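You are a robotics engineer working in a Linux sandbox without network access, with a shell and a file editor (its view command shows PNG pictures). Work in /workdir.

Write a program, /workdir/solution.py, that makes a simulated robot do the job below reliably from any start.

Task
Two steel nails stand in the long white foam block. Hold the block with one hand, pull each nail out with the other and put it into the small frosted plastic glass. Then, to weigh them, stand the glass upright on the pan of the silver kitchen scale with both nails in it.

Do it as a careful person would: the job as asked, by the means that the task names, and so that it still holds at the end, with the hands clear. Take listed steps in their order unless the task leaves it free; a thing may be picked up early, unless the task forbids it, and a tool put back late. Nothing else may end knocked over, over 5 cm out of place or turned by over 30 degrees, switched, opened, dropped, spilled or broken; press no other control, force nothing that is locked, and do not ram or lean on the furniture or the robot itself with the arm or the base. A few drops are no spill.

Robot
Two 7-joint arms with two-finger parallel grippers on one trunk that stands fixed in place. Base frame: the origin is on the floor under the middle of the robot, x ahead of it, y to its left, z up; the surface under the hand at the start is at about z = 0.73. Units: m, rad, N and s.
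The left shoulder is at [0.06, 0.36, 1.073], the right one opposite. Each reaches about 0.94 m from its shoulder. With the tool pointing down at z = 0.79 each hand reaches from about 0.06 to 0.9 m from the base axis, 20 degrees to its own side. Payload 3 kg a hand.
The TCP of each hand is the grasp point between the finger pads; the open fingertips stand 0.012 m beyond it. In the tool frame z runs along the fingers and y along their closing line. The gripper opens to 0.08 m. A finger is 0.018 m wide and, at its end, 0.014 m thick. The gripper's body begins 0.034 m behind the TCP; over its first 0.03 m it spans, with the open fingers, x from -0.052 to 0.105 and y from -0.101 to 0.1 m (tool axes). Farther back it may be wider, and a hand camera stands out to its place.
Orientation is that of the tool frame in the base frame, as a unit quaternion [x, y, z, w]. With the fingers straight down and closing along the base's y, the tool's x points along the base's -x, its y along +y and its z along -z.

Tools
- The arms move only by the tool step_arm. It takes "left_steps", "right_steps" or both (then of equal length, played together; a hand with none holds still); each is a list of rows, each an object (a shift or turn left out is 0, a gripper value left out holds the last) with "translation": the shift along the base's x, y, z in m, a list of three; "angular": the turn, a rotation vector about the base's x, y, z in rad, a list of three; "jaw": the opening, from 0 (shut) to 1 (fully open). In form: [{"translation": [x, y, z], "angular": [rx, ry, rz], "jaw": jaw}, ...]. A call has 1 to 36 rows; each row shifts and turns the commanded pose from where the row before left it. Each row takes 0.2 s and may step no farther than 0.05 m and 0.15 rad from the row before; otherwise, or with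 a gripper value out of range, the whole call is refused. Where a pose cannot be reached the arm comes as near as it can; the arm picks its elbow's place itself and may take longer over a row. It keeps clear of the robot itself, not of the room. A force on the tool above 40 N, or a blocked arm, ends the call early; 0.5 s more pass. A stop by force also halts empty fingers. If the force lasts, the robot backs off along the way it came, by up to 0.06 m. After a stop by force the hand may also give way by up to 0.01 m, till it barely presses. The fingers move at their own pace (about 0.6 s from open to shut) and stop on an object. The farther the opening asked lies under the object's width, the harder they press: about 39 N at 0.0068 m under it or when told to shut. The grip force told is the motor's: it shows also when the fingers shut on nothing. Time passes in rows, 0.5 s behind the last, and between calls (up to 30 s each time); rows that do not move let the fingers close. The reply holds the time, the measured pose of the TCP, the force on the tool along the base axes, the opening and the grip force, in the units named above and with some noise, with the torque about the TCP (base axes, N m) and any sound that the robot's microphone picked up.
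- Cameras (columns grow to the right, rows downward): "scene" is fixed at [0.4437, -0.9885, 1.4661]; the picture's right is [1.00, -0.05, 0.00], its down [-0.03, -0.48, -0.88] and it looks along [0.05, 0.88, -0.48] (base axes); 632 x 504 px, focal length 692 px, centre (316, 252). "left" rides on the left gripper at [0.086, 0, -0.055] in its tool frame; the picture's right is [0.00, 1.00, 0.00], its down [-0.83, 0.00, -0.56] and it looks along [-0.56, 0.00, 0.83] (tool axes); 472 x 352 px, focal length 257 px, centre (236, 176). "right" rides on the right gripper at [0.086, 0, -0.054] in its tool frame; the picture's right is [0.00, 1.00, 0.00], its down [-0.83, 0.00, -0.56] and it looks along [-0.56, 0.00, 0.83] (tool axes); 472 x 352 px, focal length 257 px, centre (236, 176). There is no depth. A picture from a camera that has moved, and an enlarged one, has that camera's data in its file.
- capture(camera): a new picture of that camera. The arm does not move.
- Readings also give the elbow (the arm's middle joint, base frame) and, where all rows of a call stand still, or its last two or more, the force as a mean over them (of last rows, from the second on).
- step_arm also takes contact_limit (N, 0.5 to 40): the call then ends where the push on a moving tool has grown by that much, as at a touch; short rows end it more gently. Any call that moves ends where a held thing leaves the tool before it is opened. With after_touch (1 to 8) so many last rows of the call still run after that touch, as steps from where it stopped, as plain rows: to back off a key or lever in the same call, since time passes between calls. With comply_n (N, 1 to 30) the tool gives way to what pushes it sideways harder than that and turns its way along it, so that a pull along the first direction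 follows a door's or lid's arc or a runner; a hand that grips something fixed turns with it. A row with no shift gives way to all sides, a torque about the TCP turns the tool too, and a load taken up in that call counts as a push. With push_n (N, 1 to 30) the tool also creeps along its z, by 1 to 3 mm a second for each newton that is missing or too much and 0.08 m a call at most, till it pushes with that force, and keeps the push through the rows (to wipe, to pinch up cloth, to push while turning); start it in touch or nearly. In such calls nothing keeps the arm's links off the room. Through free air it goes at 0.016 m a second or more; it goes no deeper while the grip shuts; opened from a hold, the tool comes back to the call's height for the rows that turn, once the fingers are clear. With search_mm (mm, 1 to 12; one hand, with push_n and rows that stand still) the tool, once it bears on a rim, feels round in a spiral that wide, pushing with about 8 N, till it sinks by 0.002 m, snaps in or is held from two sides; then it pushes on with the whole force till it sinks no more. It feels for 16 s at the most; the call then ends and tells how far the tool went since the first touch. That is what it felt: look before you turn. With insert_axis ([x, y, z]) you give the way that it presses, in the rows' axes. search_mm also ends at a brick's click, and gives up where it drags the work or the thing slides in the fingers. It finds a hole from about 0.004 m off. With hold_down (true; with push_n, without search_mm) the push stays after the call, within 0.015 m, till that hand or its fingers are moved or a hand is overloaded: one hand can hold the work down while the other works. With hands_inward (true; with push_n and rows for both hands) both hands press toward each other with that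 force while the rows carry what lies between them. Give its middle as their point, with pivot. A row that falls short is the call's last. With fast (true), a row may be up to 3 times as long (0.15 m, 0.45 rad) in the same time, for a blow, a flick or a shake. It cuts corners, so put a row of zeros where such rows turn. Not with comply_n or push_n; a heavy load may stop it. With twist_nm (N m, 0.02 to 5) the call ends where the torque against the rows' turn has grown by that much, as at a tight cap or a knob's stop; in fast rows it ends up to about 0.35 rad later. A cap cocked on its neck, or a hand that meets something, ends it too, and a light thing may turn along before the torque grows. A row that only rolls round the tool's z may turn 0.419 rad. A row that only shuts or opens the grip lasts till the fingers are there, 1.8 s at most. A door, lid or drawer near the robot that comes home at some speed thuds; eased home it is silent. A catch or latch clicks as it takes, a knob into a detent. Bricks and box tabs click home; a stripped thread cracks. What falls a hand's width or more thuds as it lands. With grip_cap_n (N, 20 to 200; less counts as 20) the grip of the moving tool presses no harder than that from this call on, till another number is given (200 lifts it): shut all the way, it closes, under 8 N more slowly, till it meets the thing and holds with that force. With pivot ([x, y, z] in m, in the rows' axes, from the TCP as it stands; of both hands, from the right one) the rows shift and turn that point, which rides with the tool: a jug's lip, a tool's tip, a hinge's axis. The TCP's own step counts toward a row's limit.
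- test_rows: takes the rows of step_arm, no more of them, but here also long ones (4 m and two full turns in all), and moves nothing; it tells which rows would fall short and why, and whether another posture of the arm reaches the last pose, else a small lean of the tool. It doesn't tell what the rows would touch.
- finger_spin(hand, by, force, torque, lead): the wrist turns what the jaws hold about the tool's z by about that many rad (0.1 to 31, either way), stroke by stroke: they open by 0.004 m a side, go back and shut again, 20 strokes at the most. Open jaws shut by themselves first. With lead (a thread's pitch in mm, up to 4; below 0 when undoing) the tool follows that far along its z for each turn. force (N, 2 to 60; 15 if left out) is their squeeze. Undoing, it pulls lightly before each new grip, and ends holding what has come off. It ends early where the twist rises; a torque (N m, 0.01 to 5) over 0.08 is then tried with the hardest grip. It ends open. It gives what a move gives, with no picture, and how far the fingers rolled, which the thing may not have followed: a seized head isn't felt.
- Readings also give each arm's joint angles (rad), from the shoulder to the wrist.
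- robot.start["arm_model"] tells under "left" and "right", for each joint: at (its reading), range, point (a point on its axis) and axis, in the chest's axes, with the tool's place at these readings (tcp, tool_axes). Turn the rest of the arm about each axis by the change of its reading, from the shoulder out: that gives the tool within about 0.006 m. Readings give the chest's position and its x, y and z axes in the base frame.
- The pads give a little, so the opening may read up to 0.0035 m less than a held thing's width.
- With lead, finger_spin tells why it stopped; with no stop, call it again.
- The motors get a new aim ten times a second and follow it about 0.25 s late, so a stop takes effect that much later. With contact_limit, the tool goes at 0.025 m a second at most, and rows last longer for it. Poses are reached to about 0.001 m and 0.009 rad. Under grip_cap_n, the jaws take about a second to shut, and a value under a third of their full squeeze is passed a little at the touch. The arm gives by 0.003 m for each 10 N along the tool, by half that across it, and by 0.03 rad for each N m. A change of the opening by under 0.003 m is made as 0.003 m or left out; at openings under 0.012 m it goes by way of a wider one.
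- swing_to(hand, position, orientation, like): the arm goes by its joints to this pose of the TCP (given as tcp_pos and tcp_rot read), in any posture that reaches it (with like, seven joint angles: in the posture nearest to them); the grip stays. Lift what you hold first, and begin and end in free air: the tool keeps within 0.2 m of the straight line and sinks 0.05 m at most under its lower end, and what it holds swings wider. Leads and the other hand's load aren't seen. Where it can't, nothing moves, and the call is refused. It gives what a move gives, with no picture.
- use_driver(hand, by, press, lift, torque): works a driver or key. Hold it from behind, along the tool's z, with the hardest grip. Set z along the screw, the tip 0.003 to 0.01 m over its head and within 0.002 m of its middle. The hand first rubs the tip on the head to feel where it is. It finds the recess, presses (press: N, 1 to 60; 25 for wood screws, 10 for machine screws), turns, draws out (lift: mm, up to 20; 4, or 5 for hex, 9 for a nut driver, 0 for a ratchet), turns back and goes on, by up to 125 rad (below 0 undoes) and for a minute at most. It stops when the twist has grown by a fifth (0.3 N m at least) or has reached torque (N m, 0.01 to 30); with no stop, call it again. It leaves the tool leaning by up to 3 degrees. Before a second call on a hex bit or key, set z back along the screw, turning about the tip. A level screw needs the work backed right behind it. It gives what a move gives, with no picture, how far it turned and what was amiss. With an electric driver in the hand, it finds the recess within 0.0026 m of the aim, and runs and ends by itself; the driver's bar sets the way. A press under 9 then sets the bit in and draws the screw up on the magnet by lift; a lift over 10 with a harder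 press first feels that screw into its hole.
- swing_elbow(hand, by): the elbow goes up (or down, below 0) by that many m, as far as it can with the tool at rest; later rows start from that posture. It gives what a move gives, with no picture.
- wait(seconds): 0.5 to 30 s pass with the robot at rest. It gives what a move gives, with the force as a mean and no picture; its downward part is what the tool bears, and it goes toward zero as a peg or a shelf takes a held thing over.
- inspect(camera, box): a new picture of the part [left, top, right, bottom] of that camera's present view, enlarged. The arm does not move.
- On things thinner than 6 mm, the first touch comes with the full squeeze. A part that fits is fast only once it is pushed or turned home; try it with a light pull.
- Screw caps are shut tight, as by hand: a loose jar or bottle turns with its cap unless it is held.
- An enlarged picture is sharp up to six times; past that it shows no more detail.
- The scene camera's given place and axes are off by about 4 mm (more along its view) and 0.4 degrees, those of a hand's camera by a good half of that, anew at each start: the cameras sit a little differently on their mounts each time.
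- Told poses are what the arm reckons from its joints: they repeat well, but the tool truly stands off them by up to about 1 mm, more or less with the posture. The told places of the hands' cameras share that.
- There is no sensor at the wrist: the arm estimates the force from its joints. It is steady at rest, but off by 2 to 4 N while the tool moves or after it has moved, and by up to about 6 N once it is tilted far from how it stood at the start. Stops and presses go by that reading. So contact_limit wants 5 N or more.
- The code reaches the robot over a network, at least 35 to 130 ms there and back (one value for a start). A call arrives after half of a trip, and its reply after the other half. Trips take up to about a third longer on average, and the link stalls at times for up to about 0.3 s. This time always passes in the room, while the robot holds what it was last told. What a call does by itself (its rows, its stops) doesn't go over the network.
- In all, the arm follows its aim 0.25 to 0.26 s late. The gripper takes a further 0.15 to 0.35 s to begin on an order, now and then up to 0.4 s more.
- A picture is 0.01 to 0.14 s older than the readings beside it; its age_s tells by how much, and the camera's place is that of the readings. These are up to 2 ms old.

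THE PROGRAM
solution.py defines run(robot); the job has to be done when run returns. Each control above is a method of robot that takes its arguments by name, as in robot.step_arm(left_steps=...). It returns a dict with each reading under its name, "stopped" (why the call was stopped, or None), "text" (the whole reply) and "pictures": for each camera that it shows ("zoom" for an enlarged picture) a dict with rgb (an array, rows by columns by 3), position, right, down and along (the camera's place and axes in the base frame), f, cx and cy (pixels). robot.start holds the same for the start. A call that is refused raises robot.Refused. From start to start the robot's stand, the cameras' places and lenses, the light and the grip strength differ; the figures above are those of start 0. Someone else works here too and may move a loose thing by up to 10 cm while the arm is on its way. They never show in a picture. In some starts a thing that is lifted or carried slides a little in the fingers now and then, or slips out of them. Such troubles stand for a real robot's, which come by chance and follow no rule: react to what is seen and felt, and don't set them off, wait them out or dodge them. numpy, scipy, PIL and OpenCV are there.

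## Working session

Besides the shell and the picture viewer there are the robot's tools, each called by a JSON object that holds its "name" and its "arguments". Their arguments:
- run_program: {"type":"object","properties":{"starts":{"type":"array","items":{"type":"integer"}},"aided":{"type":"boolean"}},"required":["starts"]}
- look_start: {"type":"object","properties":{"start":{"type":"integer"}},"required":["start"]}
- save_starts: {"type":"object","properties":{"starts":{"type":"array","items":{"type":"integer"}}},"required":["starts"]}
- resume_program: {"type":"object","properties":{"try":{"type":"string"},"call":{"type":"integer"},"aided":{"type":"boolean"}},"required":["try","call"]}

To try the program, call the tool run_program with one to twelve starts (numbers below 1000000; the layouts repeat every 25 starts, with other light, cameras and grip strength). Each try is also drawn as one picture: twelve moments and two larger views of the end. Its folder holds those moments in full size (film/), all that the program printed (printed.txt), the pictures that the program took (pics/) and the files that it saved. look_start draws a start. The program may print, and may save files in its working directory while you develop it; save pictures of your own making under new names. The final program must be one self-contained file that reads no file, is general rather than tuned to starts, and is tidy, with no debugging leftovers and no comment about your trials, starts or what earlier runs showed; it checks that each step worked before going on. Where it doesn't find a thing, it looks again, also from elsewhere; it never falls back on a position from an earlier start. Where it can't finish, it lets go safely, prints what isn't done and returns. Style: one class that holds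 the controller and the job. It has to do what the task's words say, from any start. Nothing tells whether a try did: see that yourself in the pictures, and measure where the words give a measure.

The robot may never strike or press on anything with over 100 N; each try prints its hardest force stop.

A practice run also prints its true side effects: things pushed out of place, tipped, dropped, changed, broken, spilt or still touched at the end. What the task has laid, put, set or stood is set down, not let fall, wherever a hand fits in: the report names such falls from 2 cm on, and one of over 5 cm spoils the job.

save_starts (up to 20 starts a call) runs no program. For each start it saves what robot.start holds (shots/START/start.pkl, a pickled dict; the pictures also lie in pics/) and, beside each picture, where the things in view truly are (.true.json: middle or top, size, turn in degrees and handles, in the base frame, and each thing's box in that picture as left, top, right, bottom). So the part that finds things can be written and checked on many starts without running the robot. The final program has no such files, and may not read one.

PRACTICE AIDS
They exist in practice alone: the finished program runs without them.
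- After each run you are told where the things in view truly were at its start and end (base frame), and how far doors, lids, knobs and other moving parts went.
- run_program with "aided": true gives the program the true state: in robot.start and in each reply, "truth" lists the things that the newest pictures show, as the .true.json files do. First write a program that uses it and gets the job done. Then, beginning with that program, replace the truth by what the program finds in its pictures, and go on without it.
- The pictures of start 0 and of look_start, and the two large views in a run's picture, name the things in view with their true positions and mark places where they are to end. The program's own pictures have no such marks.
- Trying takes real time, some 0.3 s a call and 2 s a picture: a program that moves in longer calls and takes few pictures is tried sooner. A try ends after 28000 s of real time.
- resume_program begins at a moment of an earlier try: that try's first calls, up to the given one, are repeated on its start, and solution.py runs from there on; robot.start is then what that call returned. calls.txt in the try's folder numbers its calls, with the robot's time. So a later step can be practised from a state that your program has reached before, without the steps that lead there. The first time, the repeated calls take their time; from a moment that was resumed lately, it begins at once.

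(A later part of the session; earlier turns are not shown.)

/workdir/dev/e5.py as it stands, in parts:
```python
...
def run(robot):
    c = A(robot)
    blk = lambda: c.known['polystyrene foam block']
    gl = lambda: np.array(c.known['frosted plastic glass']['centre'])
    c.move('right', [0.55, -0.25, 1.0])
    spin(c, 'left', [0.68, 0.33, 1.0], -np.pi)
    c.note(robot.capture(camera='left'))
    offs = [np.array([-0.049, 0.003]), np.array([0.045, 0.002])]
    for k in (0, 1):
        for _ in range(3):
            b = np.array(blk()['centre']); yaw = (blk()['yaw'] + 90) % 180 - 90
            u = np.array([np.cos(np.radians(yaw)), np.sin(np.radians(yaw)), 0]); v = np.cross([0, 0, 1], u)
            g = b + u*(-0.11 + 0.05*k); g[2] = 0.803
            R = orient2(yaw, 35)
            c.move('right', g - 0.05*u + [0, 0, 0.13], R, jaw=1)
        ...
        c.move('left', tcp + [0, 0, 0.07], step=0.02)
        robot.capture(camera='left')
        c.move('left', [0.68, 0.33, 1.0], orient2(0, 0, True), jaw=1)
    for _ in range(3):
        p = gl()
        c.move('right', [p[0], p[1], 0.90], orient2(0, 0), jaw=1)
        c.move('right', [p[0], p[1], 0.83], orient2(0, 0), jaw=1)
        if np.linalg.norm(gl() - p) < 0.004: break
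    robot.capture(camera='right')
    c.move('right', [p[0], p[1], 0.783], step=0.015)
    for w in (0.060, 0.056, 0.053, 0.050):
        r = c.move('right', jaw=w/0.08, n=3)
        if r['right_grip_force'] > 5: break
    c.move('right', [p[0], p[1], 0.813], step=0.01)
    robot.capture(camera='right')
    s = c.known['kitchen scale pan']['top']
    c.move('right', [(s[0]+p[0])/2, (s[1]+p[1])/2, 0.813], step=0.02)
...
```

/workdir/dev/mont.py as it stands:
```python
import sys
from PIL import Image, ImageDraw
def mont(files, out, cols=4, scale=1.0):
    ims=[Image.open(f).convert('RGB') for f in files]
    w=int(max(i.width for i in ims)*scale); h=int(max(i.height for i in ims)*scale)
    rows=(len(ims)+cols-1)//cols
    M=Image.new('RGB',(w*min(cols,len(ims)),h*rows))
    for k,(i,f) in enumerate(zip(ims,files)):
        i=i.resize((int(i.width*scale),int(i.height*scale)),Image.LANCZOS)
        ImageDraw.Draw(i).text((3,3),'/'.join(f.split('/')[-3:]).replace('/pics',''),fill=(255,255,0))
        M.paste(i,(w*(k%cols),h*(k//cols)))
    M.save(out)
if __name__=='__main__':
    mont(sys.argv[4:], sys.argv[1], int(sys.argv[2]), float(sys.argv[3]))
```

```bash
cd /workdir; d=$(ls -d runs/* | tail -1); cat $d/log.txt | sed -e 's/sz\[[^]]*\]//g' -e 's/real.*//' -e 's/block \[[^;]*;//' -e 's/ang [0-9.]*//' | awk '/^move/{printf "%s", $0; next}{print}' | sed -e 's/  */ /g' -e 's/stop None//' | cut -c1-270 | tail -52;  python3 dev/mont.py view/m.png 3 1.0 $(ls $d/pics/*.png | grep -v 000_)
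```

```text
move right to [0.615 0.05 0.848] err [0.1 0.4 0.7] F [1.0, 0.6, 2.4] w 0.08 g 0.0  t 10.5 glass [0.75, -0.1, 0.763] y90.0 t0; nail [0.701, 0.053, 0.835] y-180.0 t0; nail [0.795, 0.052, 0.835] y-180.0 t0 []
move right to [0.64 0.05 0.803] err [-0.1 0.1 0.3] F [1.3, 0.3, 0.8] w 0.08 g 0.0  t 11.6 glass [0.75, -0.1, 0.763] y90.0 t0; nail [0.701, 0.053, 0.835] y-180.0 t0; nail [0.795, 0.052, 0.835] y-180.0 t0 []
move right to [0.64 0.05 0.803] err [-0.2 0.1 0.3] F [1.3, 0.2, 1.1] w 0.0463 g 0.9  t 13.4 glass [0.75, -0.1, 0.763] y90.0 t0; nail [0.701, 0.053, 0.835] y180.0 t0; nail [0.795, 0.052, 0.835] y180.0 t0 []
move left to [0.701 0.053 0.93 ] err [-0.8 0.6 -0.1] F [0.4, 1.4, -0.4] w 0.0235 g 0.1  t 15.6 glass [0.75, -0.1, 0.763] y90.0 t0; nail [0.701, 0.053, 0.835] y-180.0 t0; nail [0.795, 0.052, 0.835] y-180.0 t0 []
move left to [0.701 0.053 0.857] err [-0.6 -0.2 0.4] F [-0.2, 0.3, 0.0] w 0.0235 g 0.0  t 17.4 glass [0.75, -0.1, 0.763] y90.0 t0; nail [0.701, 0.053, 0.835] y-180.0 t0; nail [0.795, 0.052, 0.835] y-180.0 t0 []
move left to [0.701 0.053 0.857] err [-0.7 -0.1 0.4] F [0.0, 0.9, -0.2] w 0.0024 g 31.7  t 19.0 glass [0.75, -0.1, 0.763] y90.0 t0; nail [0.701, 0.053, 0.835] y-179.0 t0; nail [0.795, 0.051, 0.835] y180.0 t0 []
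move left to [0.701 0.053 0.865] err [-1. 0.1 -0.3] F [-1.2, 0.9, -0.8] w 0.0024 g 31.9  t 20.6 glass [0.75, -0.1, 0.763] y90.0 t0; nail [0.701, 0.053, 0.842] y-178.0 t0; nail [0.795, 0.052, 0.835] y180.0 t0 ['heard: pop']
move left to [0.701 0.053 0.9 ] err [-0.8 -0.3 0.6] F [-0.6, 0.8, -1.0] w 0.0024 g 32.3  t 22.0 glass [0.75, -0.1, 0.763] y90.0 t0; nail [0.701, 0.052, 0.878] y-178.0 t0; nail [0.795, 0.052, 0.835] y180.0 t0 []
move right to [0.64 0.05 0.803] err [-0.2 0.1 0.1] F [0.7, 1.0, 1.9] w 0.08 g 0.1  t 23.4 glass [0.75, -0.1, 0.763] y90.0 t0; nail [0.701, 0.052, 0.878] y-178.0 t0; nail [0.795, 0.052, 0.835] y180.0 t0 []
move right to [0.6 0.05 0.853] err [-0.1 -0.4 -1.2] F [1.5, 1.5, 1.5] w 0.08 g 0.0  t 24.4 glass [0.75, -0.1, 0.763] y90.0 t0; nail [0.701, 0.052, 0.878] y-178.0 t0; nail [0.795, 0.052, 0.835] y180.0 t0 []
move right to [ 0.42 -0.22 0.98] err [-1. 0.5 0.2] F [1.5, 0.7, 1.1] w 0.08 g 0.1  t 26.9 glass [0.75, -0.1, 0.763] y90.0 t0; nail [0.701, 0.052, 0.878] y-178.0 t0; nail [0.795, 0.052, 0.835] y180.0 t0 []
move left to [ 0.7444 -0.0963 0.9 ] err [-0.5 0.2 0.4] F [-0.8, -0.2, 1.9] w 0.0024 g 31.9  t 28.3 glass [0.75, -0.1, 0.763] y90.0 t0; nail [0.751, -0.101, 0.88] y170.0 t22; nail [0.795, 0.052, 0.835] y180.0 t0 []
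move left to [ 0.7444 -0.0963 0.87 ] err [-0.5 -0.2 0.8] F [-0.1, -0.1, 0.8] w 0.0024 g 32.3  t 29.1 glass [0.75, -0.1, 0.763] y90.0 t0; nail [0.752, -0.102, 0.85] y170.0 t22; nail [0.795, 0.052, 0.835] y180.0 t0 []
move left to [ 0.7444 -0.0963 0.7926] err [-0.2 -0.2 0.7] F [-1.2, 1.1, 1.9] w 0.0024 g 31.6  t 30.9 glass [0.749, -0.1, 0.763] y90.0 t0; nail [0.752, -0.102, 0.773] y170.0 t22; nail [0.795, 0.052, 0.835] y180.0 t0 []
move left to [ 0.7444 -0.0963 0.7926] err [-0.2 -0.3 1.4] F [-1.3, 0.7, 3.9] w 0.0134 g 0.3  t 32.5 glass [0.747, -0.099, 0.763] y90.0 t0; nail [0.745, -0.098, 0.765] y173.0 t34; nail [0.795, 0.052, 0.835] y180.0 t0 []
move left to [ 0.7444 -0.0963 0.8626] err [-0.8 0.1 -0.1] F [0.2, -0.5, 0.3] w 0.0134 g 0.2  t 33.8 glass [0.747, -0.099, 0.763] y90.0 t0; nail [0.744, -0.098, 0.765] y172.0 t34; nail [0.795, 0.052, 0.835] y180.0 t0 []
move left to [0.68 0.33 1. ] err [-1.2 -0.4 1.5] F [-1.2, -0.3, 0.4] w 0.0796 g 0.0  t 36.9 glass [0.747, -0.099, 0.763] y90.0 t0; nail [0.795, 0.052, 0.835] y180.0 t0; nail [0.744, -0.098, 0.765] y172.0 t34 []
move right to [0.64 0.05 0.933] err [-0.8 0.2 0.4] F [2.0, 0.6, 1.3] w 0.08 g 0.2  t 39.3 glass [0.747, -0.099, 0.763] y90.0 t0; nail [0.795, 0.052, 0.835] y180.0 t0; nail [0.744, -0.098, 0.765] y172.0 t34 []
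move right to [0.665 0.05 0.848] err [-0.4 -0.2 0.2] F [1.3, -0.6, 1.3] w 0.08 g 0.1  t 40.4 glass [0.747, -0.099, 0.763] y90.0 t0; nail [0.795, 0.052, 0.835] y180.0 t0; nail [0.744, -0.098, 0.765] y172.0 t34 []
move right to [0.69 0.05 0.803] err [-0.7 0.1 0.4] F [1.2, 0.7, 1.9] w 0.08 g 0.0  t 41.6 glass [0.747, -0.099, 0.763] y90.0 t0; nail [0.795, 0.052, 0.835] y180.0 t0; nail [0.744, -0.098, 0.765] y172.0 t34 []
move right to [0.69 0.05 0.803] err [-0.9 -0.3 0.5] F [1.7, 0.3, 1.8] w 0.0463 g 0.9  t 43.4 glass [0.747, -0.099, 0.763] y90.0 t0; nail [0.795, 0.051, 0.835] y180.0 t0; nail [0.744, -0.098, 0.765] y172.0 t34 []
move left to [0.795 0.052 0.93 ] err [-0.5 1.2 1.4] F [-0.1, -0.5, 1.6] w 0.0243 g 0.1  t 46.3 glass [0.747, -0.099, 0.763] y90.0 t0; nail [0.795, 0.052, 0.835] y-180.0 t0; nail [0.744, -0.098, 0.765] y172.0 t34 []
move left to [0.795 0.052 0.857] err [-0.5 -0.5 1.5] F [-0.3, 1.1, 0.7] w 0.0243 g 0.1  t 49.5 glass [0.747, -0.099, 0.763] y90.0 t0; nail [0.794, 0.052, 0.835] y-180.0 t0; nail [0.744, -0.098, 0.765] y172.0 t34 []
move left to [0.795 0.052 0.857] err [-0.4 -0.3 1.4] F [-0.2, 1.3, 0.8] w 0.0024 g 32.1  t 51.1 glass [0.747, -0.099, 0.763] y90.0 t0; nail [0.794, 0.051, 0.835] y-179.0 t0; nail [0.744, -0.098, 0.765] y172.0 t34 []
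move left to [0.795 0.052 0.865] err [-0.6 -0.3 1.1] F [-0.6, 1.3, 0.9] w 0.0024 g 32.2  t 52.8 glass [0.747, -0.099, 0.763] y90.0 t0; nail [0.794, 0.051, 0.842] y-178.0 t0; nail [0.744, -0.098, 0.765] y172.0 t34 ['heard: pop']
move left to [0.795 0.052 0.9 ] err [-1. -0.2 1.1] F [-0.9, -0.1, 0.6] w 0.0024 g 31.9  t 54.1 glass [0.747, -0.099, 0.763] y90.0 t0; nail [0.794, 0.051, 0.878] y-177.0 t0; nail [0.744, -0.098, 0.765] y172.0 t34 []
move right to [0.69 0.05 0.803] err [-1.1 0.1 0.2] F [1.1, 1.4, 2.2] w 0.08 g 0.0  t 55.5 glass [0.747, -0.099, 0.763] y90.0 t0; nail [0.794, 0.051, 0.878] y-177.0 t0; nail [0.744, -0.098, 0.765] y172.0 t34 []
move right to [0.65 0.05 0.853] err [-1.1 -0.4 0.3] F [2.1, 1.0, 1.0] w 0.08 g 0.1  t 56.5 glass [0.747, -0.099, 0.763] y90.0 t0; nail [0.794, 0.051, 0.878] y-177.0 t0; nail [0.744, -0.098, 0.765] y172.0 t34 []
move right to [ 0.42 -0.22 0.98] err [-1.3 0.1 0.3] F [2.0, -0.3, -0.2] w 0.08 g 0.1  t 59.1 glass [0.747, -0.099, 0.763] y90.0 t0; nail [0.794, 0.051, 0.877] y-177.0 t0; nail [0.744, -0.098, 0.765] y172.0 t34 []
move left to [ 0.7446 -0.0974 0.9 ] err [-0.5 -0.3 1. ] F [1.0, 0.3, 0.7] w 0.0024 g 31.7  t 60.5 glass [0.747, -0.099, 0.763] y90.0 t0; nail [0.747, -0.1, 0.878] y169.0 t10; nail [0.744, -0.098, 0.765] y172.0 t34 []
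move left to [ 0.7446 -0.0974 0.87 ] err [-1. -0.5 1.1] F [-0.2, -0.3, 2.0] w 0.0024 g 32.0  t 61.4 glass [0.747, -0.099, 0.763] y90.0 t0; nail [0.747, -0.1, 0.848] y169.0 t10; nail [0.744, -0.098, 0.765] y172.0 t34 []
move left to [ 0.7446 -0.0974 0.7962] err [-1.1 -0.9 1.5] F [-0.1, 0.8, 1.7] w 0.0024 g 32.0  t 63.0 glass [0.744, -0.095, 0.763] y93.0 t0; nail [0.746, -0.101, 0.775] y169.0 t10; nail [0.741, -0.095, 0.765] y174.0 t34 []
move left to [ 0.7446 -0.0974 0.7962] err [-0.9 -0.8 1.3] F [0.0, 0.7, 1.7] w 0.0134 g 0.0  t 64.6 glass [0.743, -0.098, 0.763] y90.0 t0; nail [0.737, -0.101, 0.766] y160.0 t31; nail [0.741, -0.098, 0.764] y171.0 t36 []
move left to [ 0.7446 -0.0974 0.8662] err [-1.1 -0.1 0.7] F [-0.2, -0.1, 0.7] w 0.0134 g 0.1  t 66.0 glass [0.743, -0.098, 0.763] y90.0 t0; nail [0.737, -0.101, 0.766] y160.0 t31; nail [0.741, -0.098, 0.764] y171.0 t36 []
move left to [0.68 0.33 1. ] err [-0.9 -0.7 2.2] F [-1.0, -1.6, -1.1] w 0.0798 g 0.0  t 69.1 glass [0.743, -0.098, 0.763] y90.0 t0; nail [0.737, -0.101, 0.766] y160.0 t31; nail [0.741, -0.098, 0.764] y171.0 t36 []
move right to [ 0.743 -0.098 0.9 ] err [-0.7 0.5 0.7] F [1.3, 0.8, -0.5] w 0.08 g 0.0  t 71.5 glass [0.743, -0.098, 0.763] y90.0 t0; nail [0.737, -0.101, 0.766] y160.0 t31; nail [0.741, -0.098, 0.764] y171.0 t36 []
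move right to [ 0.743 -0.098 0.83 ] err [-0.8 0.8 1. ] F [0.9, -0.1, 0.6] w 0.08 g 0.1  t 72.5 glass [0.743, -0.098, 0.763] y90.0 t0; nail [0.737, -0.101, 0.766] y160.0 t31; nail [0.741, -0.098, 0.764] y171.0 t36 []
move right to [ 0.743 -0.098 0.783] err [-1.1 0.5 0.3] F [1.2, 1.3, 0.7] w 0.08 g 0.0  t 73.9 glass [0.743, -0.098, 0.763] y90.0 t0; nail [0.737, -0.101, 0.766] y160.0 t31; nail [0.741, -0.098, 0.764] y171.0 t36 []
move right to [ 0.743 -0.098 0.783] err [-1.1 0.5 0.1] F [1.3, 1.2, 0.8] w 0.06 g 0.0  t 75.5 glass [0.743, -0.098, 0.763] y90.0 t0; nail [0.737, -0.101, 0.766] y160.0 t31; nail [0.741, -0.098, 0.764] y171.0 t36 []
move right to [ 0.743 -0.098 0.783] err [-1.1 0.5 0.2] F [1.4, 1.2, 0.8] w 0.0565 g 1.1  t 76.7 glass [0.743, -0.097, 0.763] y90.0 t0; nail [0.737, -0.1, 0.766] y157.0 t31; nail [0.741, -0.097, 0.764] y170.0 t36 []
move right to [ 0.743 -0.098 0.783] err [-1.1 0.5 0.3] F [1.5, 1.2, 1.1] w 0.0554 g 9.2  t 78.2 glass [0.743, -0.097, 0.763] y90.0 t0; nail [0.736, -0.1, 0.766] y156.0 t31; nail [0.741, -0.097, 0.764] y170.0 t36 []
move right to [ 0.743 -0.098 0.813] err [-0.7 0.7 0.1] F [1.2, 0.2, -0.5] w 0.0554 g 9.4  t 79.4 MOVED frosted plastic glass [0.743, -0.097, 0.763] -> [0.744, -0.097, 0.793] 90.0 0
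 glass [0.744, -0.097, 0.793] y90.0 t0; nail [0.737, -0.101, 0.796] y155.0 t31; nail [0.741, -0.097, 0.794] y170.0 t36 []
move right to [ 0.5775 -0.064 0.813 ] err [-0.8 0.8 0.3] F [1.4, -0.3, -0.1] w 0.0554 g 9.2  t 81.9 MOVED frosted plastic glass [0.744, -0.097, 0.793] -> [0.578, -0.063, 0.793] 90.0 0
 glass [0.578, -0.063, 0.793] y90.0 t0; nail [0.571, -0.067, 0.796] y155.0 t30; nail [0.575, -0.064, 0.794] y165.0 t36 []
move right to [ 0.412 -0.03 0.813] err [-0.4 0.7 0.8] F [0.4, 0.7, -0.1] w 0.0554 g 9.3  t 84.2 MOVED frosted plastic glass [0.578, -0.063, 0.793] -> [0.413, -0.029, 0.794] 90.0 0
 glass [0.413, -0.029, 0.794] y90.0 t0; nail [0.406, -0.033, 0.796] y155.0 t30; nail [0.41, -0.03, 0.795] y165.0 t36 []
move right to [ 0.412 -0.03 0.813] err [-0.3 0.8 0.7] F [0.3, 0.9, -0.1] w 0.0554 g 9.5  t 85.0 glass [0.413, -0.029, 0.793] y90.0 t0; nail [0.406, -0.033, 0.796] y155.0 t30; nail [0.41, -0.03, 0.795] y165.0 t36 []
move right to [ 0.412 -0.03 0.8015] err [-0.5 0.8 0.9] F [0.5, 0.9, -0.3] w 0.0554 g 9.2  t 86.2 MOVED frosted plastic glass [0.413, -0.029, 0.793] -> [0.413, -0.029, 0.782] 90.0 0
 glass [0.413, -0.029, 0.782] y90.0 t0; nail [0.406, -0.033, 0.785] y155.0 t30; nail [0.41, -0.03, 0.783] y165.0 t36 []
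move right to [ 0.412 -0.03 0.8015] err [-0.5 0.7 0.9] F [0.5, 0.9, -0.1] w 0.08 g 0.0  t 87.8 glass [0.413, -0.029, 0.781] y90.0 t0; nail [0.406, -0.033, 0.784] y154.0 t30; nail [0.41, -0.03, 0.782] y167.0 t36 []
move right to [ 0.412 -0.03 0.92 ] err [-1.2 0.5 0.5] F [-0.4, 0.8, -2.1] w 0.08 g 0.0  t 89.5 glass [0.413, -0.029, 0.781] y90.0 t0; nail [0.406, -0.033, 0.784] y154.0 t30; nail [0.41, -0.03, 0.782] y167.0 t36 []
```

View /workdir/view/m.png

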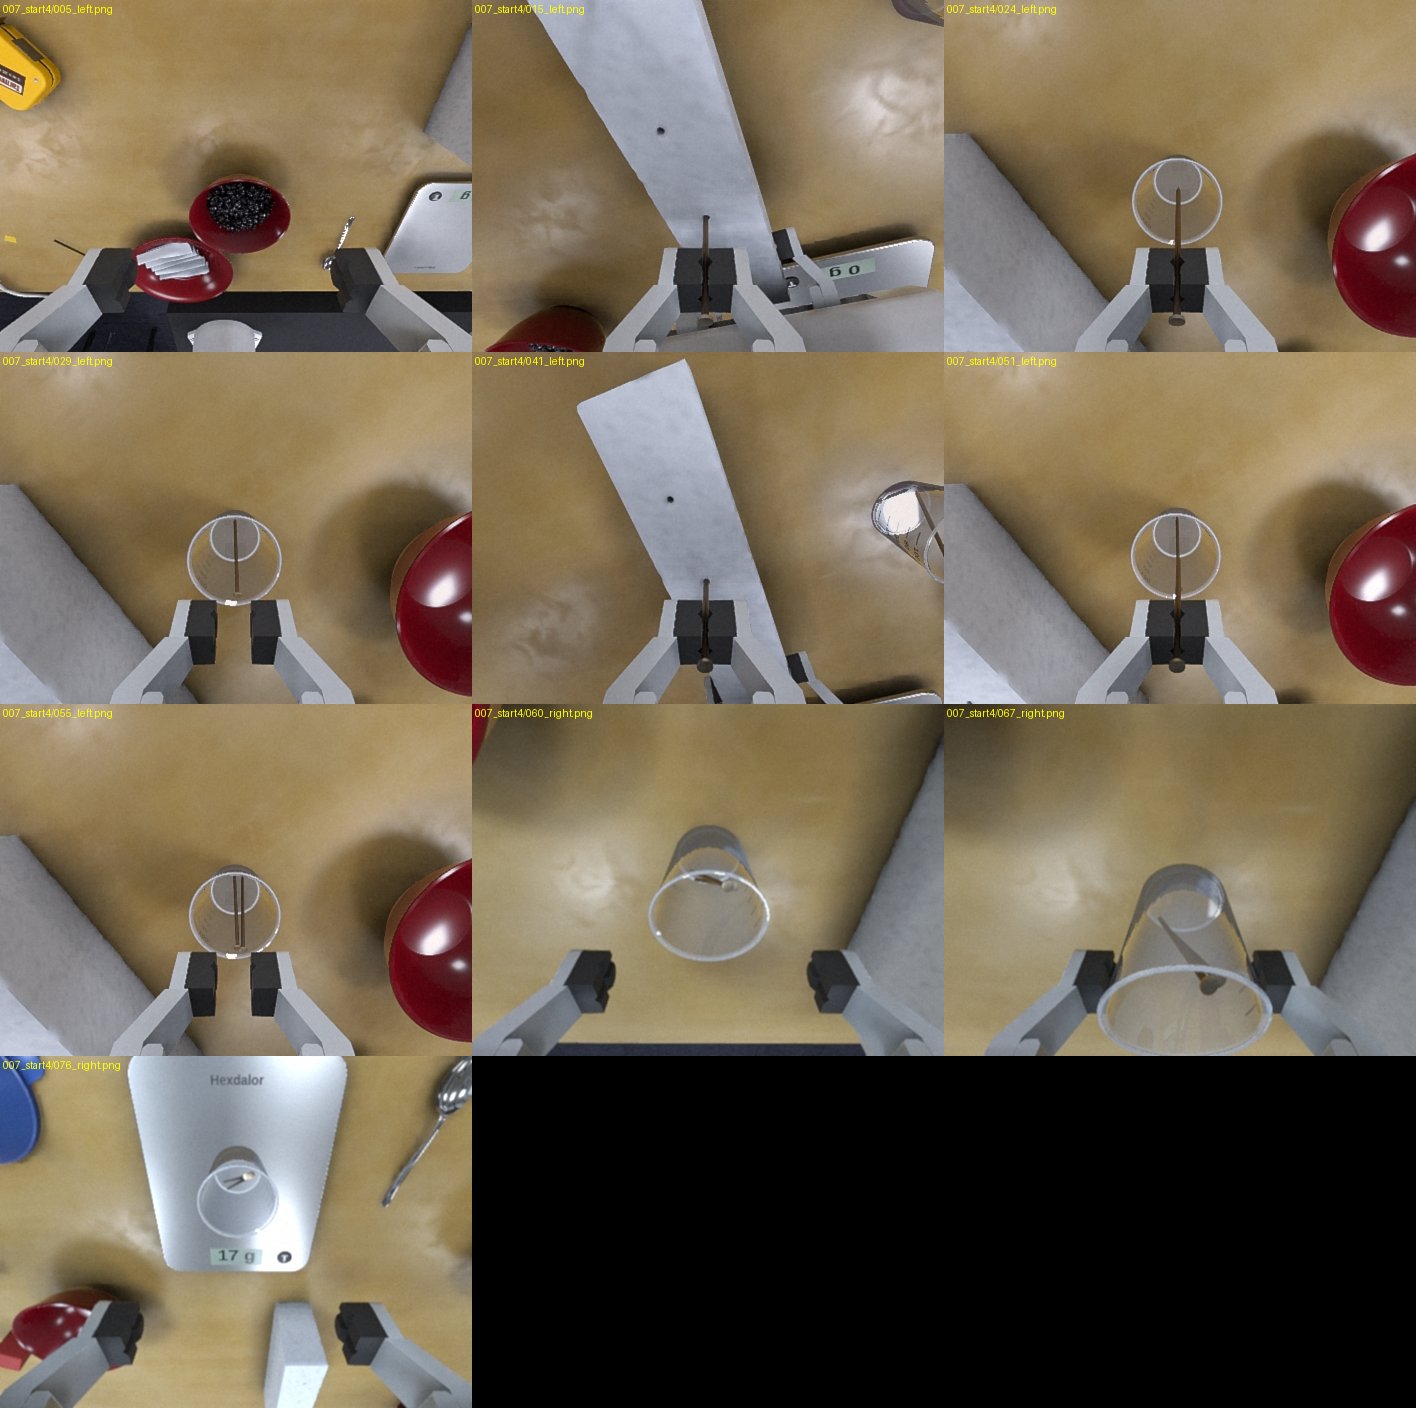

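```bash
cd /workdir && sed -i -e "s/^        robot.capture(camera='left')$//" -e "s/0.738\])/0.742])/" dev/e5.py && sed -i -e "s/^    robot.capture(camera='right')$//" dev/e5.py && cat dev/base.py dev/e5.py > solution.py
```

```text
(no output)
```

{"name": "run_program", "arguments": {"starts": [0,1,2,3,5,6], "aided": true}}

```text
start 0: the program ran to its end; ended at 91 s after 53 calls; force stops 1, the hardest at 40 N; side effects: none; picture: runs/008_start0/film.png
truly, at the start (base frame, m): polystyrene foam block middle [0.75, 0.1, 0.776], turned -180.0 degrees; frosted plastic glass middle [0.75, -0.05, 0.763], turned 90.0 degrees; kitchen scale pan top [0.412, 0.02, 0.748], turned 90.0 degrees; plastic bowl middle [0.62, -0.18, 0.761], turned 90.0 degrees; wooden cube middle [0.52, -0.312, 0.75], turned 98.0 degrees; wooden cube middle [0.705, -0.325, 0.75], turned 60.0 degrees; steel nail middle [0.701, 0.103, 0.835], turned -180.0 degrees; funnel middle [0.35, -0.2, 0.792], turned 110.0 degrees; plastic bowl middle [0.506, 0.374, 0.761], turned 90.0 degrees; wooden cube middle [0.645, -0.395, 0.75], turned 102.0 degrees; kitchen scale tare button middle [0.516, 0.075, 0.749], slid to -0.0 (shut 0.0, open 0.002); kitchen scale middle [0.43, 0.02, 0.739], turned 90.0 degrees; teaspoon middle [0.39, 0.19, 0.737], turned 170.0 degrees; steel nail middle [0.795, 0.102, 0.835], turned -180.0 degrees; wooden cube middle [0.615, -0.455, 0.75], turned 117.0 degrees; sorting tray middle [0.37, -0.41, 0.745], turned 93.0 degrees
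truly, at the end (base frame, m): polystyrene foam block middle [0.752, 0.098, 0.776], turned -179.0 degrees; frosted plastic glass middle [0.413, 0.019, 0.781], turned 90.0 degrees; kitchen scale pan top [0.412, 0.02, 0.748], turned 90.0 degrees; steel nail middle [0.403, 0.022, 0.785], turned 150.0 degrees; steel nail middle [0.404, 0.017, 0.785], turned 174.0 degrees; kitchen scale middle [0.43, 0.02, 0.739], turned 90.0 degrees; kitchen scale tare button middle [0.516, 0.075, 0.749], slid to -0.0 (shut 0.0, open 0.002); teaspoon middle [0.39, 0.19, 0.737], turned 170.0 degrees; funnel middle [0.35, -0.2, 0.792], turned 110.0 degrees; plastic bowl middle [0.506, 0.374, 0.761], turned 90.0 degrees; plastic bowl middle [0.62, -0.18, 0.761], turned 90.0 degrees; plastic spoon middle [0.932, 0.396, 0.785], turned 31.0 degrees; large plastic mug middle [0.949, 0.39, 0.773], turned -60.0 degrees; wooden cube middle [0.52, -0.312, 0.75], turned 98.0 degrees; tape measure middle [0.699, 0.629, 0.747], turned 37.0 degrees; crumpled tissue middle [0.357, 0.495, 0.747], its own corners [[0.381, 0.55, 0.752], [0.391, 0.556, 0.759], [0.292, 0.525, 0.739], [0.296, 0.526, 0.734]], 28% lying open
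truly, parts that move: kitchen scale tare button slides from 0 (shut) to 2 (open) mm: -0 at the start, -0 to -0 on the way, -0 at the end; measuring tape hook slides from 0 (shut) to 45 (open) mm: -0 at the start, -0 to -0 on the way, -0 at the end

start 1: the program ran to its end; ended at 91 s after 54 calls; force stops 1, the hardest at 40 N; side effects: none; picture: runs/008_start1/film.png
truly, at the start (base frame, m): polystyrene foam block middle [0.75, 0.05, 0.776], turned -180.0 degrees; frosted plastic glass middle [0.75, -0.1, 0.763], turned 90.0 degrees; kitchen scale pan top [0.412, -0.03, 0.748], turned 90.0 degrees; plastic bowl middle [0.62, -0.23, 0.761], turned 90.0 degrees; wooden cube middle [0.52, -0.362, 0.75], turned 98.0 degrees; wooden cube middle [0.705, -0.375, 0.75], turned 60.0 degrees; steel nail middle [0.701, 0.053, 0.835], turned -180.0 degrees; wooden cube middle [0.645, -0.445, 0.75], turned 102.0 degrees; plastic bowl middle [0.506, 0.324, 0.761], turned 90.0 degrees; wooden cube middle [0.615, -0.505, 0.75], turned 117.0 degrees; kitchen scale tare button middle [0.516, 0.025, 0.749], slid to -0.0 (shut 0.0, open 0.002); funnel middle [0.35, -0.25, 0.792], turned 110.0 degrees; steel nail middle [0.795, 0.052, 0.835], turned -180.0 degrees; teaspoon middle [0.39, 0.14, 0.737], turned 170.0 degrees; wooden cube middle [0.51, -0.552, 0.75], turned 68.0 degrees; wooden cube middle [0.715, -0.56, 0.75], turned 131.0 degrees
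truly, at the end (base frame, m): polystyrene foam block middle [0.75, -0.074, 0.776], turned 178.0 degrees; frosted plastic glass middle [0.741, -0.152, 0.763], turned 103.0 degrees; kitchen scale pan top [0.412, -0.03, 0.748], turned 90.0 degrees; kitchen scale middle [0.43, -0.03, 0.739], turned 90.0 degrees; kitchen scale tare button middle [0.516, 0.025, 0.749], slid to -0.0 (shut 0.0, open 0.002); teaspoon middle [0.39, 0.14, 0.737], turned 170.0 degrees; funnel middle [0.35, -0.25, 0.792], turned 110.0 degrees; plastic bowl middle [0.62, -0.23, 0.761], turned 90.0 degrees; steel nail middle [0.7, -0.127, 0.732], turned 92.0 degrees; steel nail middle [0.732, -0.148, 0.767], turned -177.0 degrees; plastic spoon middle [0.932, 0.346, 0.785], turned 31.0 degrees; measuring tape hook middle [0.739, 0.569, 0.747], slid to -0.0 (shut 0.0, open 0.045); tape measure middle [0.699, 0.579, 0.747], turned 37.0 degrees; wooden cube middle [0.52, -0.362, 0.75], turned 98.0 degrees; plastic bowl middle [0.506, 0.324, 0.761], turned 90.0 degrees; large plastic mug middle [0.949, 0.34, 0.773], turned -60.0 degrees
truly, parts that move: kitchen scale tare button slides from 0 (shut) to 2 (open) mm: -0 at the start, -0 to -0 on the way, -0 at the end; measuring tape hook slides from 0 (shut) to 45 (open) mm: -0 at the start, -0 to -0 on the way, -0 at the end

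start 2: the program ran to its end; ended at 95 s after 53 calls; force stops 1, the hardest at 40 N; side effects: none; picture: runs/008_start2/film.png
truly, at the start (base frame, m): polystyrene foam block middle [0.75, 0.15, 0.776], turned -180.0 degrees; frosted plastic glass middle [0.75, 0.0, 0.763], turned 90.0 degrees; kitchen scale pan top [0.412, 0.07, 0.748], turned 90.0 degrees; plastic bowl middle [0.62, -0.13, 0.761], turned 90.0 degrees; plastic bowl middle [0.506, 0.424, 0.761], turned 90.0 degrees; wooden cube middle [0.705, -0.275, 0.75], turned 60.0 degrees; wooden cube middle [0.52, -0.262, 0.75], turned 98.0 degrees; wooden cube middle [0.645, -0.345, 0.75], turned 102.0 degrees; steel nail middle [0.701, 0.153, 0.835], turned -180.0 degrees; steel nail middle [0.795, 0.152, 0.835], turned -180.0 degrees; wooden cube middle [0.615, -0.405, 0.75], turned 117.0 degrees; crumpled tissue middle [0.357, 0.545, 0.747], its own corners [[0.381, 0.6, 0.752], [0.391, 0.606, 0.759], [0.292, 0.575, 0.739], [0.296, 0.576, 0.734]], 28% lying open; teaspoon middle [0.39, 0.24, 0.737], turned 170.0 degrees; kitchen scale tare button middle [0.516, 0.125, 0.749], slid to -0.0 (shut 0.0, open 0.002); deep plastic plate middle [0.338, 0.535, 0.746], turned 90.0 degrees; funnel middle [0.35, -0.15, 0.792], turned 110.0 degrees
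truly, at the end (base frame, m): polystyrene foam block middle [0.75, 0.152, 0.776], turned -179.0 degrees; frosted plastic glass middle [0.412, 0.069, 0.781], turned 91.0 degrees; kitchen scale pan top [0.412, 0.07, 0.748], turned 90.0 degrees; steel nail middle [0.401, 0.073, 0.786], turned 163.0 degrees; steel nail middle [0.425, 0.065, 0.786], turned 177.0 degrees; kitchen scale middle [0.43, 0.07, 0.739], turned 90.0 degrees; kitchen scale tare button middle [0.516, 0.125, 0.749], slid to -0.0 (shut 0.0, open 0.002); teaspoon middle [0.39, 0.24, 0.737], turned 170.0 degrees; funnel middle [0.35, -0.15, 0.792], turned 110.0 degrees; plastic bowl middle [0.506, 0.424, 0.761], turned 90.0 degrees; plastic bowl middle [0.62, -0.13, 0.761], turned 90.0 degrees; wooden cube middle [0.52, -0.262, 0.75], turned 98.0 degrees
truly, parts that move: kitchen scale tare button slides from 0 (shut) to 2 (open) mm: -0 at the start, -0 to -0 on the way, -0 at the end

start 3: the program ran to its end; ended at 92 s after 53 calls; force stops 0; side effects: none; picture: runs/008_start3/film.png
truly, at the start (base frame, m): polystyrene foam block middle [0.75, 0.1, 0.776], turned -180.0 degrees; frosted plastic glass middle [0.75, -0.05, 0.763], turned 90.0 degrees; kitchen scale pan top [0.412, 0.02, 0.748], turned 90.0 degrees; plastic bowl middle [0.62, -0.18, 0.761], turned 90.0 degrees; wooden cube middle [0.52, -0.312, 0.75], turned 98.0 degrees; wooden cube middle [0.705, -0.325, 0.75], turned 60.0 degrees; wooden cube middle [0.645, -0.395, 0.75], turned 102.0 degrees; wooden cube middle [0.615, -0.455, 0.75], turned 117.0 degrees; plastic bowl middle [0.506, 0.374, 0.761], turned 90.0 degrees; teaspoon middle [0.39, 0.19, 0.737], turned 170.0 degrees; wooden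 cube middle [0.51, -0.502, 0.75], turned 68.0 degrees; funnel middle [0.35, -0.2, 0.792], turned 110.0 degrees; wooden cube middle [0.715, -0.51, 0.75], turned 131.0 degrees; kitchen scale tare button middle [0.516, 0.075, 0.749], slid to -0.0 (shut 0.0, open 0.002); sorting tray middle [0.37, -0.41, 0.745], turned 93.0 degrees; crumpled tissue middle [0.357, 0.495, 0.747], its own corners [[0.382, 0.55, 0.752], [0.391, 0.556, 0.759], [0.292, 0.525, 0.739], [0.296, 0.526, 0.734]], 28% lying open
truly, at the end (base frame, m): polystyrene foam block middle [0.75, 0.099, 0.776], turned 180.0 degrees; frosted plastic glass middle [0.412, 0.019, 0.781], turned 90.0 degrees; kitchen scale pan top [0.412, 0.02, 0.748], turned 90.0 degrees; steel nail middle [0.4, 0.024, 0.786], turned 172.0 degrees; steel nail middle [0.405, 0.026, 0.785], turned 168.0 degrees; kitchen scale middle [0.43, 0.02, 0.739], turned 90.0 degrees; kitchen scale tare button middle [0.516, 0.075, 0.749], slid to -0.0 (shut 0.0, open 0.002); teaspoon middle [0.39, 0.19, 0.737], turned 170.0 degrees; funnel middle [0.35, -0.2, 0.792], turned 110.0 degrees; plastic bowl middle [0.506, 0.374, 0.761], turned 90.0 degrees; plastic spoon middle [0.933, 0.396, 0.785], turned 31.0 degrees; plastic bowl middle [0.62, -0.18, 0.761], turned 90.0 degrees; large plastic mug middle [0.949, 0.389, 0.773], turned -60.0 degrees; wooden cube middle [0.52, -0.312, 0.75], turned 98.0 degrees; tape measure middle [0.699, 0.628, 0.747], turned 37.0 degrees; crumpled tissue middle [0.357, 0.495, 0.747], its own corners [[0.382, 0.55, 0.752], [0.391, 0.556, 0.759], [0.292, 0.525, 0.739], [0.296, 0.526, 0.734]], 28% lying open
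truly, parts that move: kitchen scale tare button slides from 0 (shut) to 2 (open) mm: -0 at the start, -0 to -0 on the way, -0 at the end; measuring tape hook slides from 0 (shut) to 45 (open) mm: -0 at the start, -0 to -0 on the way, -0 at the end

start 5: the program ran to its end; ended at 95 s after 53 calls; force stops 0; side effects: none; picture: runs/008_start5/film.png
truly, at the start (base frame, m): polystyrene foam block middle [0.75, 0.15, 0.776], turned -180.0 degrees; frosted plastic glass middle [0.75, 0.0, 0.763], turned 90.0 degrees; kitchen scale pan top [0.412, 0.07, 0.748], turned 90.0 degrees; plastic bowl middle [0.62, -0.13, 0.761], turned 90.0 degrees; plastic bowl middle [0.506, 0.424, 0.761], turned 90.0 degrees; steel nail middle [0.701, 0.153, 0.835], turned -180.0 degrees; wooden cube middle [0.705, -0.275, 0.75], turned 60.0 degrees; wooden cube middle [0.52, -0.262, 0.75], turned 98.0 degrees; wooden cube middle [0.645, -0.345, 0.75], turned 102.0 degrees; steel nail middle [0.795, 0.152, 0.835], turned -180.0 degrees; kitchen scale tare button middle [0.516, 0.125, 0.749], slid to -0.0 (shut 0.0, open 0.002); wooden cube middle [0.615, -0.405, 0.75], turned 117.0 degrees; teaspoon middle [0.39, 0.24, 0.737], turned 170.0 degrees; funnel middle [0.35, -0.15, 0.792], turned 110.0 degrees; crumpled tissue middle [0.357, 0.545, 0.747], its own corners [[0.381, 0.6, 0.752], [0.391, 0.606, 0.759], [0.292, 0.575, 0.739], [0.296, 0.576, 0.734]], 28% lying open; kitchen scale middle [0.43, 0.07, 0.739], turned 90.0 degrees
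truly, at the end (base frame, m): polystyrene foam block middle [0.75, 0.152, 0.776], turned 180.0 degrees; frosted plastic glass middle [0.412, 0.071, 0.781], turned 90.0 degrees; kitchen scale pan top [0.412, 0.07, 0.748], turned 90.0 degrees; steel nail middle [0.411, 0.059, 0.786], turned 160.0 degrees; steel nail middle [0.4, 0.074, 0.786], turned 148.0 degrees; kitchen scale middle [0.43, 0.07, 0.739], turned 90.0 degrees; kitchen scale tare button middle [0.516, 0.125, 0.749], slid to -0.0 (shut 0.0, open 0.002); teaspoon middle [0.39, 0.24, 0.737], turned 170.0 degrees; funnel middle [0.35, -0.15, 0.792], turned 110.0 degrees; plastic bowl middle [0.506, 0.424, 0.761], turned 90.0 degrees; plastic bowl middle [0.62, -0.13, 0.761], turned 90.0 degrees; plastic spoon middle [0.932, 0.446, 0.785], turned 31.0 degrees; large plastic mug middle [0.949, 0.44, 0.773], turned -60.0 degrees; wooden cube middle [0.52, -0.262, 0.75], turned 98.0 degrees; tape measure middle [0.699, 0.679, 0.747], turned 37.0 degrees
truly, parts that move: kitchen scale tare button slides from 0 (shut) to 2 (open) mm: -0 at the start, -0 to -0 on the way, -0 at the end

start 6: the program ran to its end; ended at 86 s after 53 calls; force stops 0; side effects: none; picture: runs/008_start6/film.png
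truly, at the start (base frame, m): polystyrene foam block middle [0.75, 0.1, 0.776], turned -180.0 degrees; frosted plastic glass middle [0.75, -0.05, 0.763], turned 90.0 degrees; kitchen scale pan top [0.412, 0.02, 0.748], turned 90.0 degrees; steel nail middle [0.701, 0.103, 0.835], turned -180.0 degrees; plastic bowl middle [0.62, -0.18, 0.761], turned 90.0 degrees; steel nail middle [0.795, 0.102, 0.835], turned -180.0 degrees; plastic bowl middle [0.506, 0.374, 0.761], turned 90.0 degrees; wooden cube middle [0.52, -0.312, 0.75], turned 98.0 degrees; kitchen scale tare button middle [0.516, 0.075, 0.749], slid to -0.0 (shut 0.0, open 0.002); funnel middle [0.35, -0.2, 0.792], turned 110.0 degrees; wooden cube middle [0.705, -0.325, 0.75], turned 60.0 degrees; wooden cube middle [0.645, -0.395, 0.75], turned 102.0 degrees; kitchen scale middle [0.43, 0.02, 0.739], turned 90.0 degrees; teaspoon middle [0.39, 0.19, 0.737], turned 170.0 degrees; wooden cube middle [0.615, -0.455, 0.75], turned 117.0 degrees; plastic spoon middle [0.932, 0.396, 0.785], turned 31.0 degrees
truly, at the end (base frame, m): polystyrene foam block middle [0.751, 0.099, 0.776], turned -180.0 degrees; frosted plastic glass middle [0.411, 0.019, 0.781], turned 90.0 degrees; kitchen scale pan top [0.412, 0.02, 0.748], turned 90.0 degrees; steel nail middle [0.402, 0.024, 0.785], turned 165.0 degrees; steel nail middle [0.406, 0.024, 0.785], turned -177.0 degrees; kitchen scale middle [0.43, 0.02, 0.739], turned 90.0 degrees; kitchen scale tare button middle [0.516, 0.075, 0.749], slid to -0.0 (shut 0.0, open 0.002); teaspoon middle [0.39, 0.19, 0.737], turned 170.0 degrees; funnel middle [0.35, -0.2, 0.792], turned 110.0 degrees; plastic bowl middle [0.506, 0.374, 0.761], turned 90.0 degrees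; plastic bowl middle [0.62, -0.18, 0.761], turned 90.0 degrees; wooden cube middle [0.52, -0.312, 0.75], turned 98.0 degrees; tape measure middle [0.699, 0.629, 0.747], turned 37.0 degrees; crumpled tissue middle [0.357, 0.495, 0.747], its own corners [[0.381, 0.55, 0.752], [0.391, 0.556, 0.759], [0.292, 0.525, 0.739], [0.296, 0.526, 0.734]], 28% lying open
truly, parts that move: kitchen scale tare button slides from 0 (shut) to 2 (open) mm: -0 at the start, -0 to -0 on the way, -0 at the end
```

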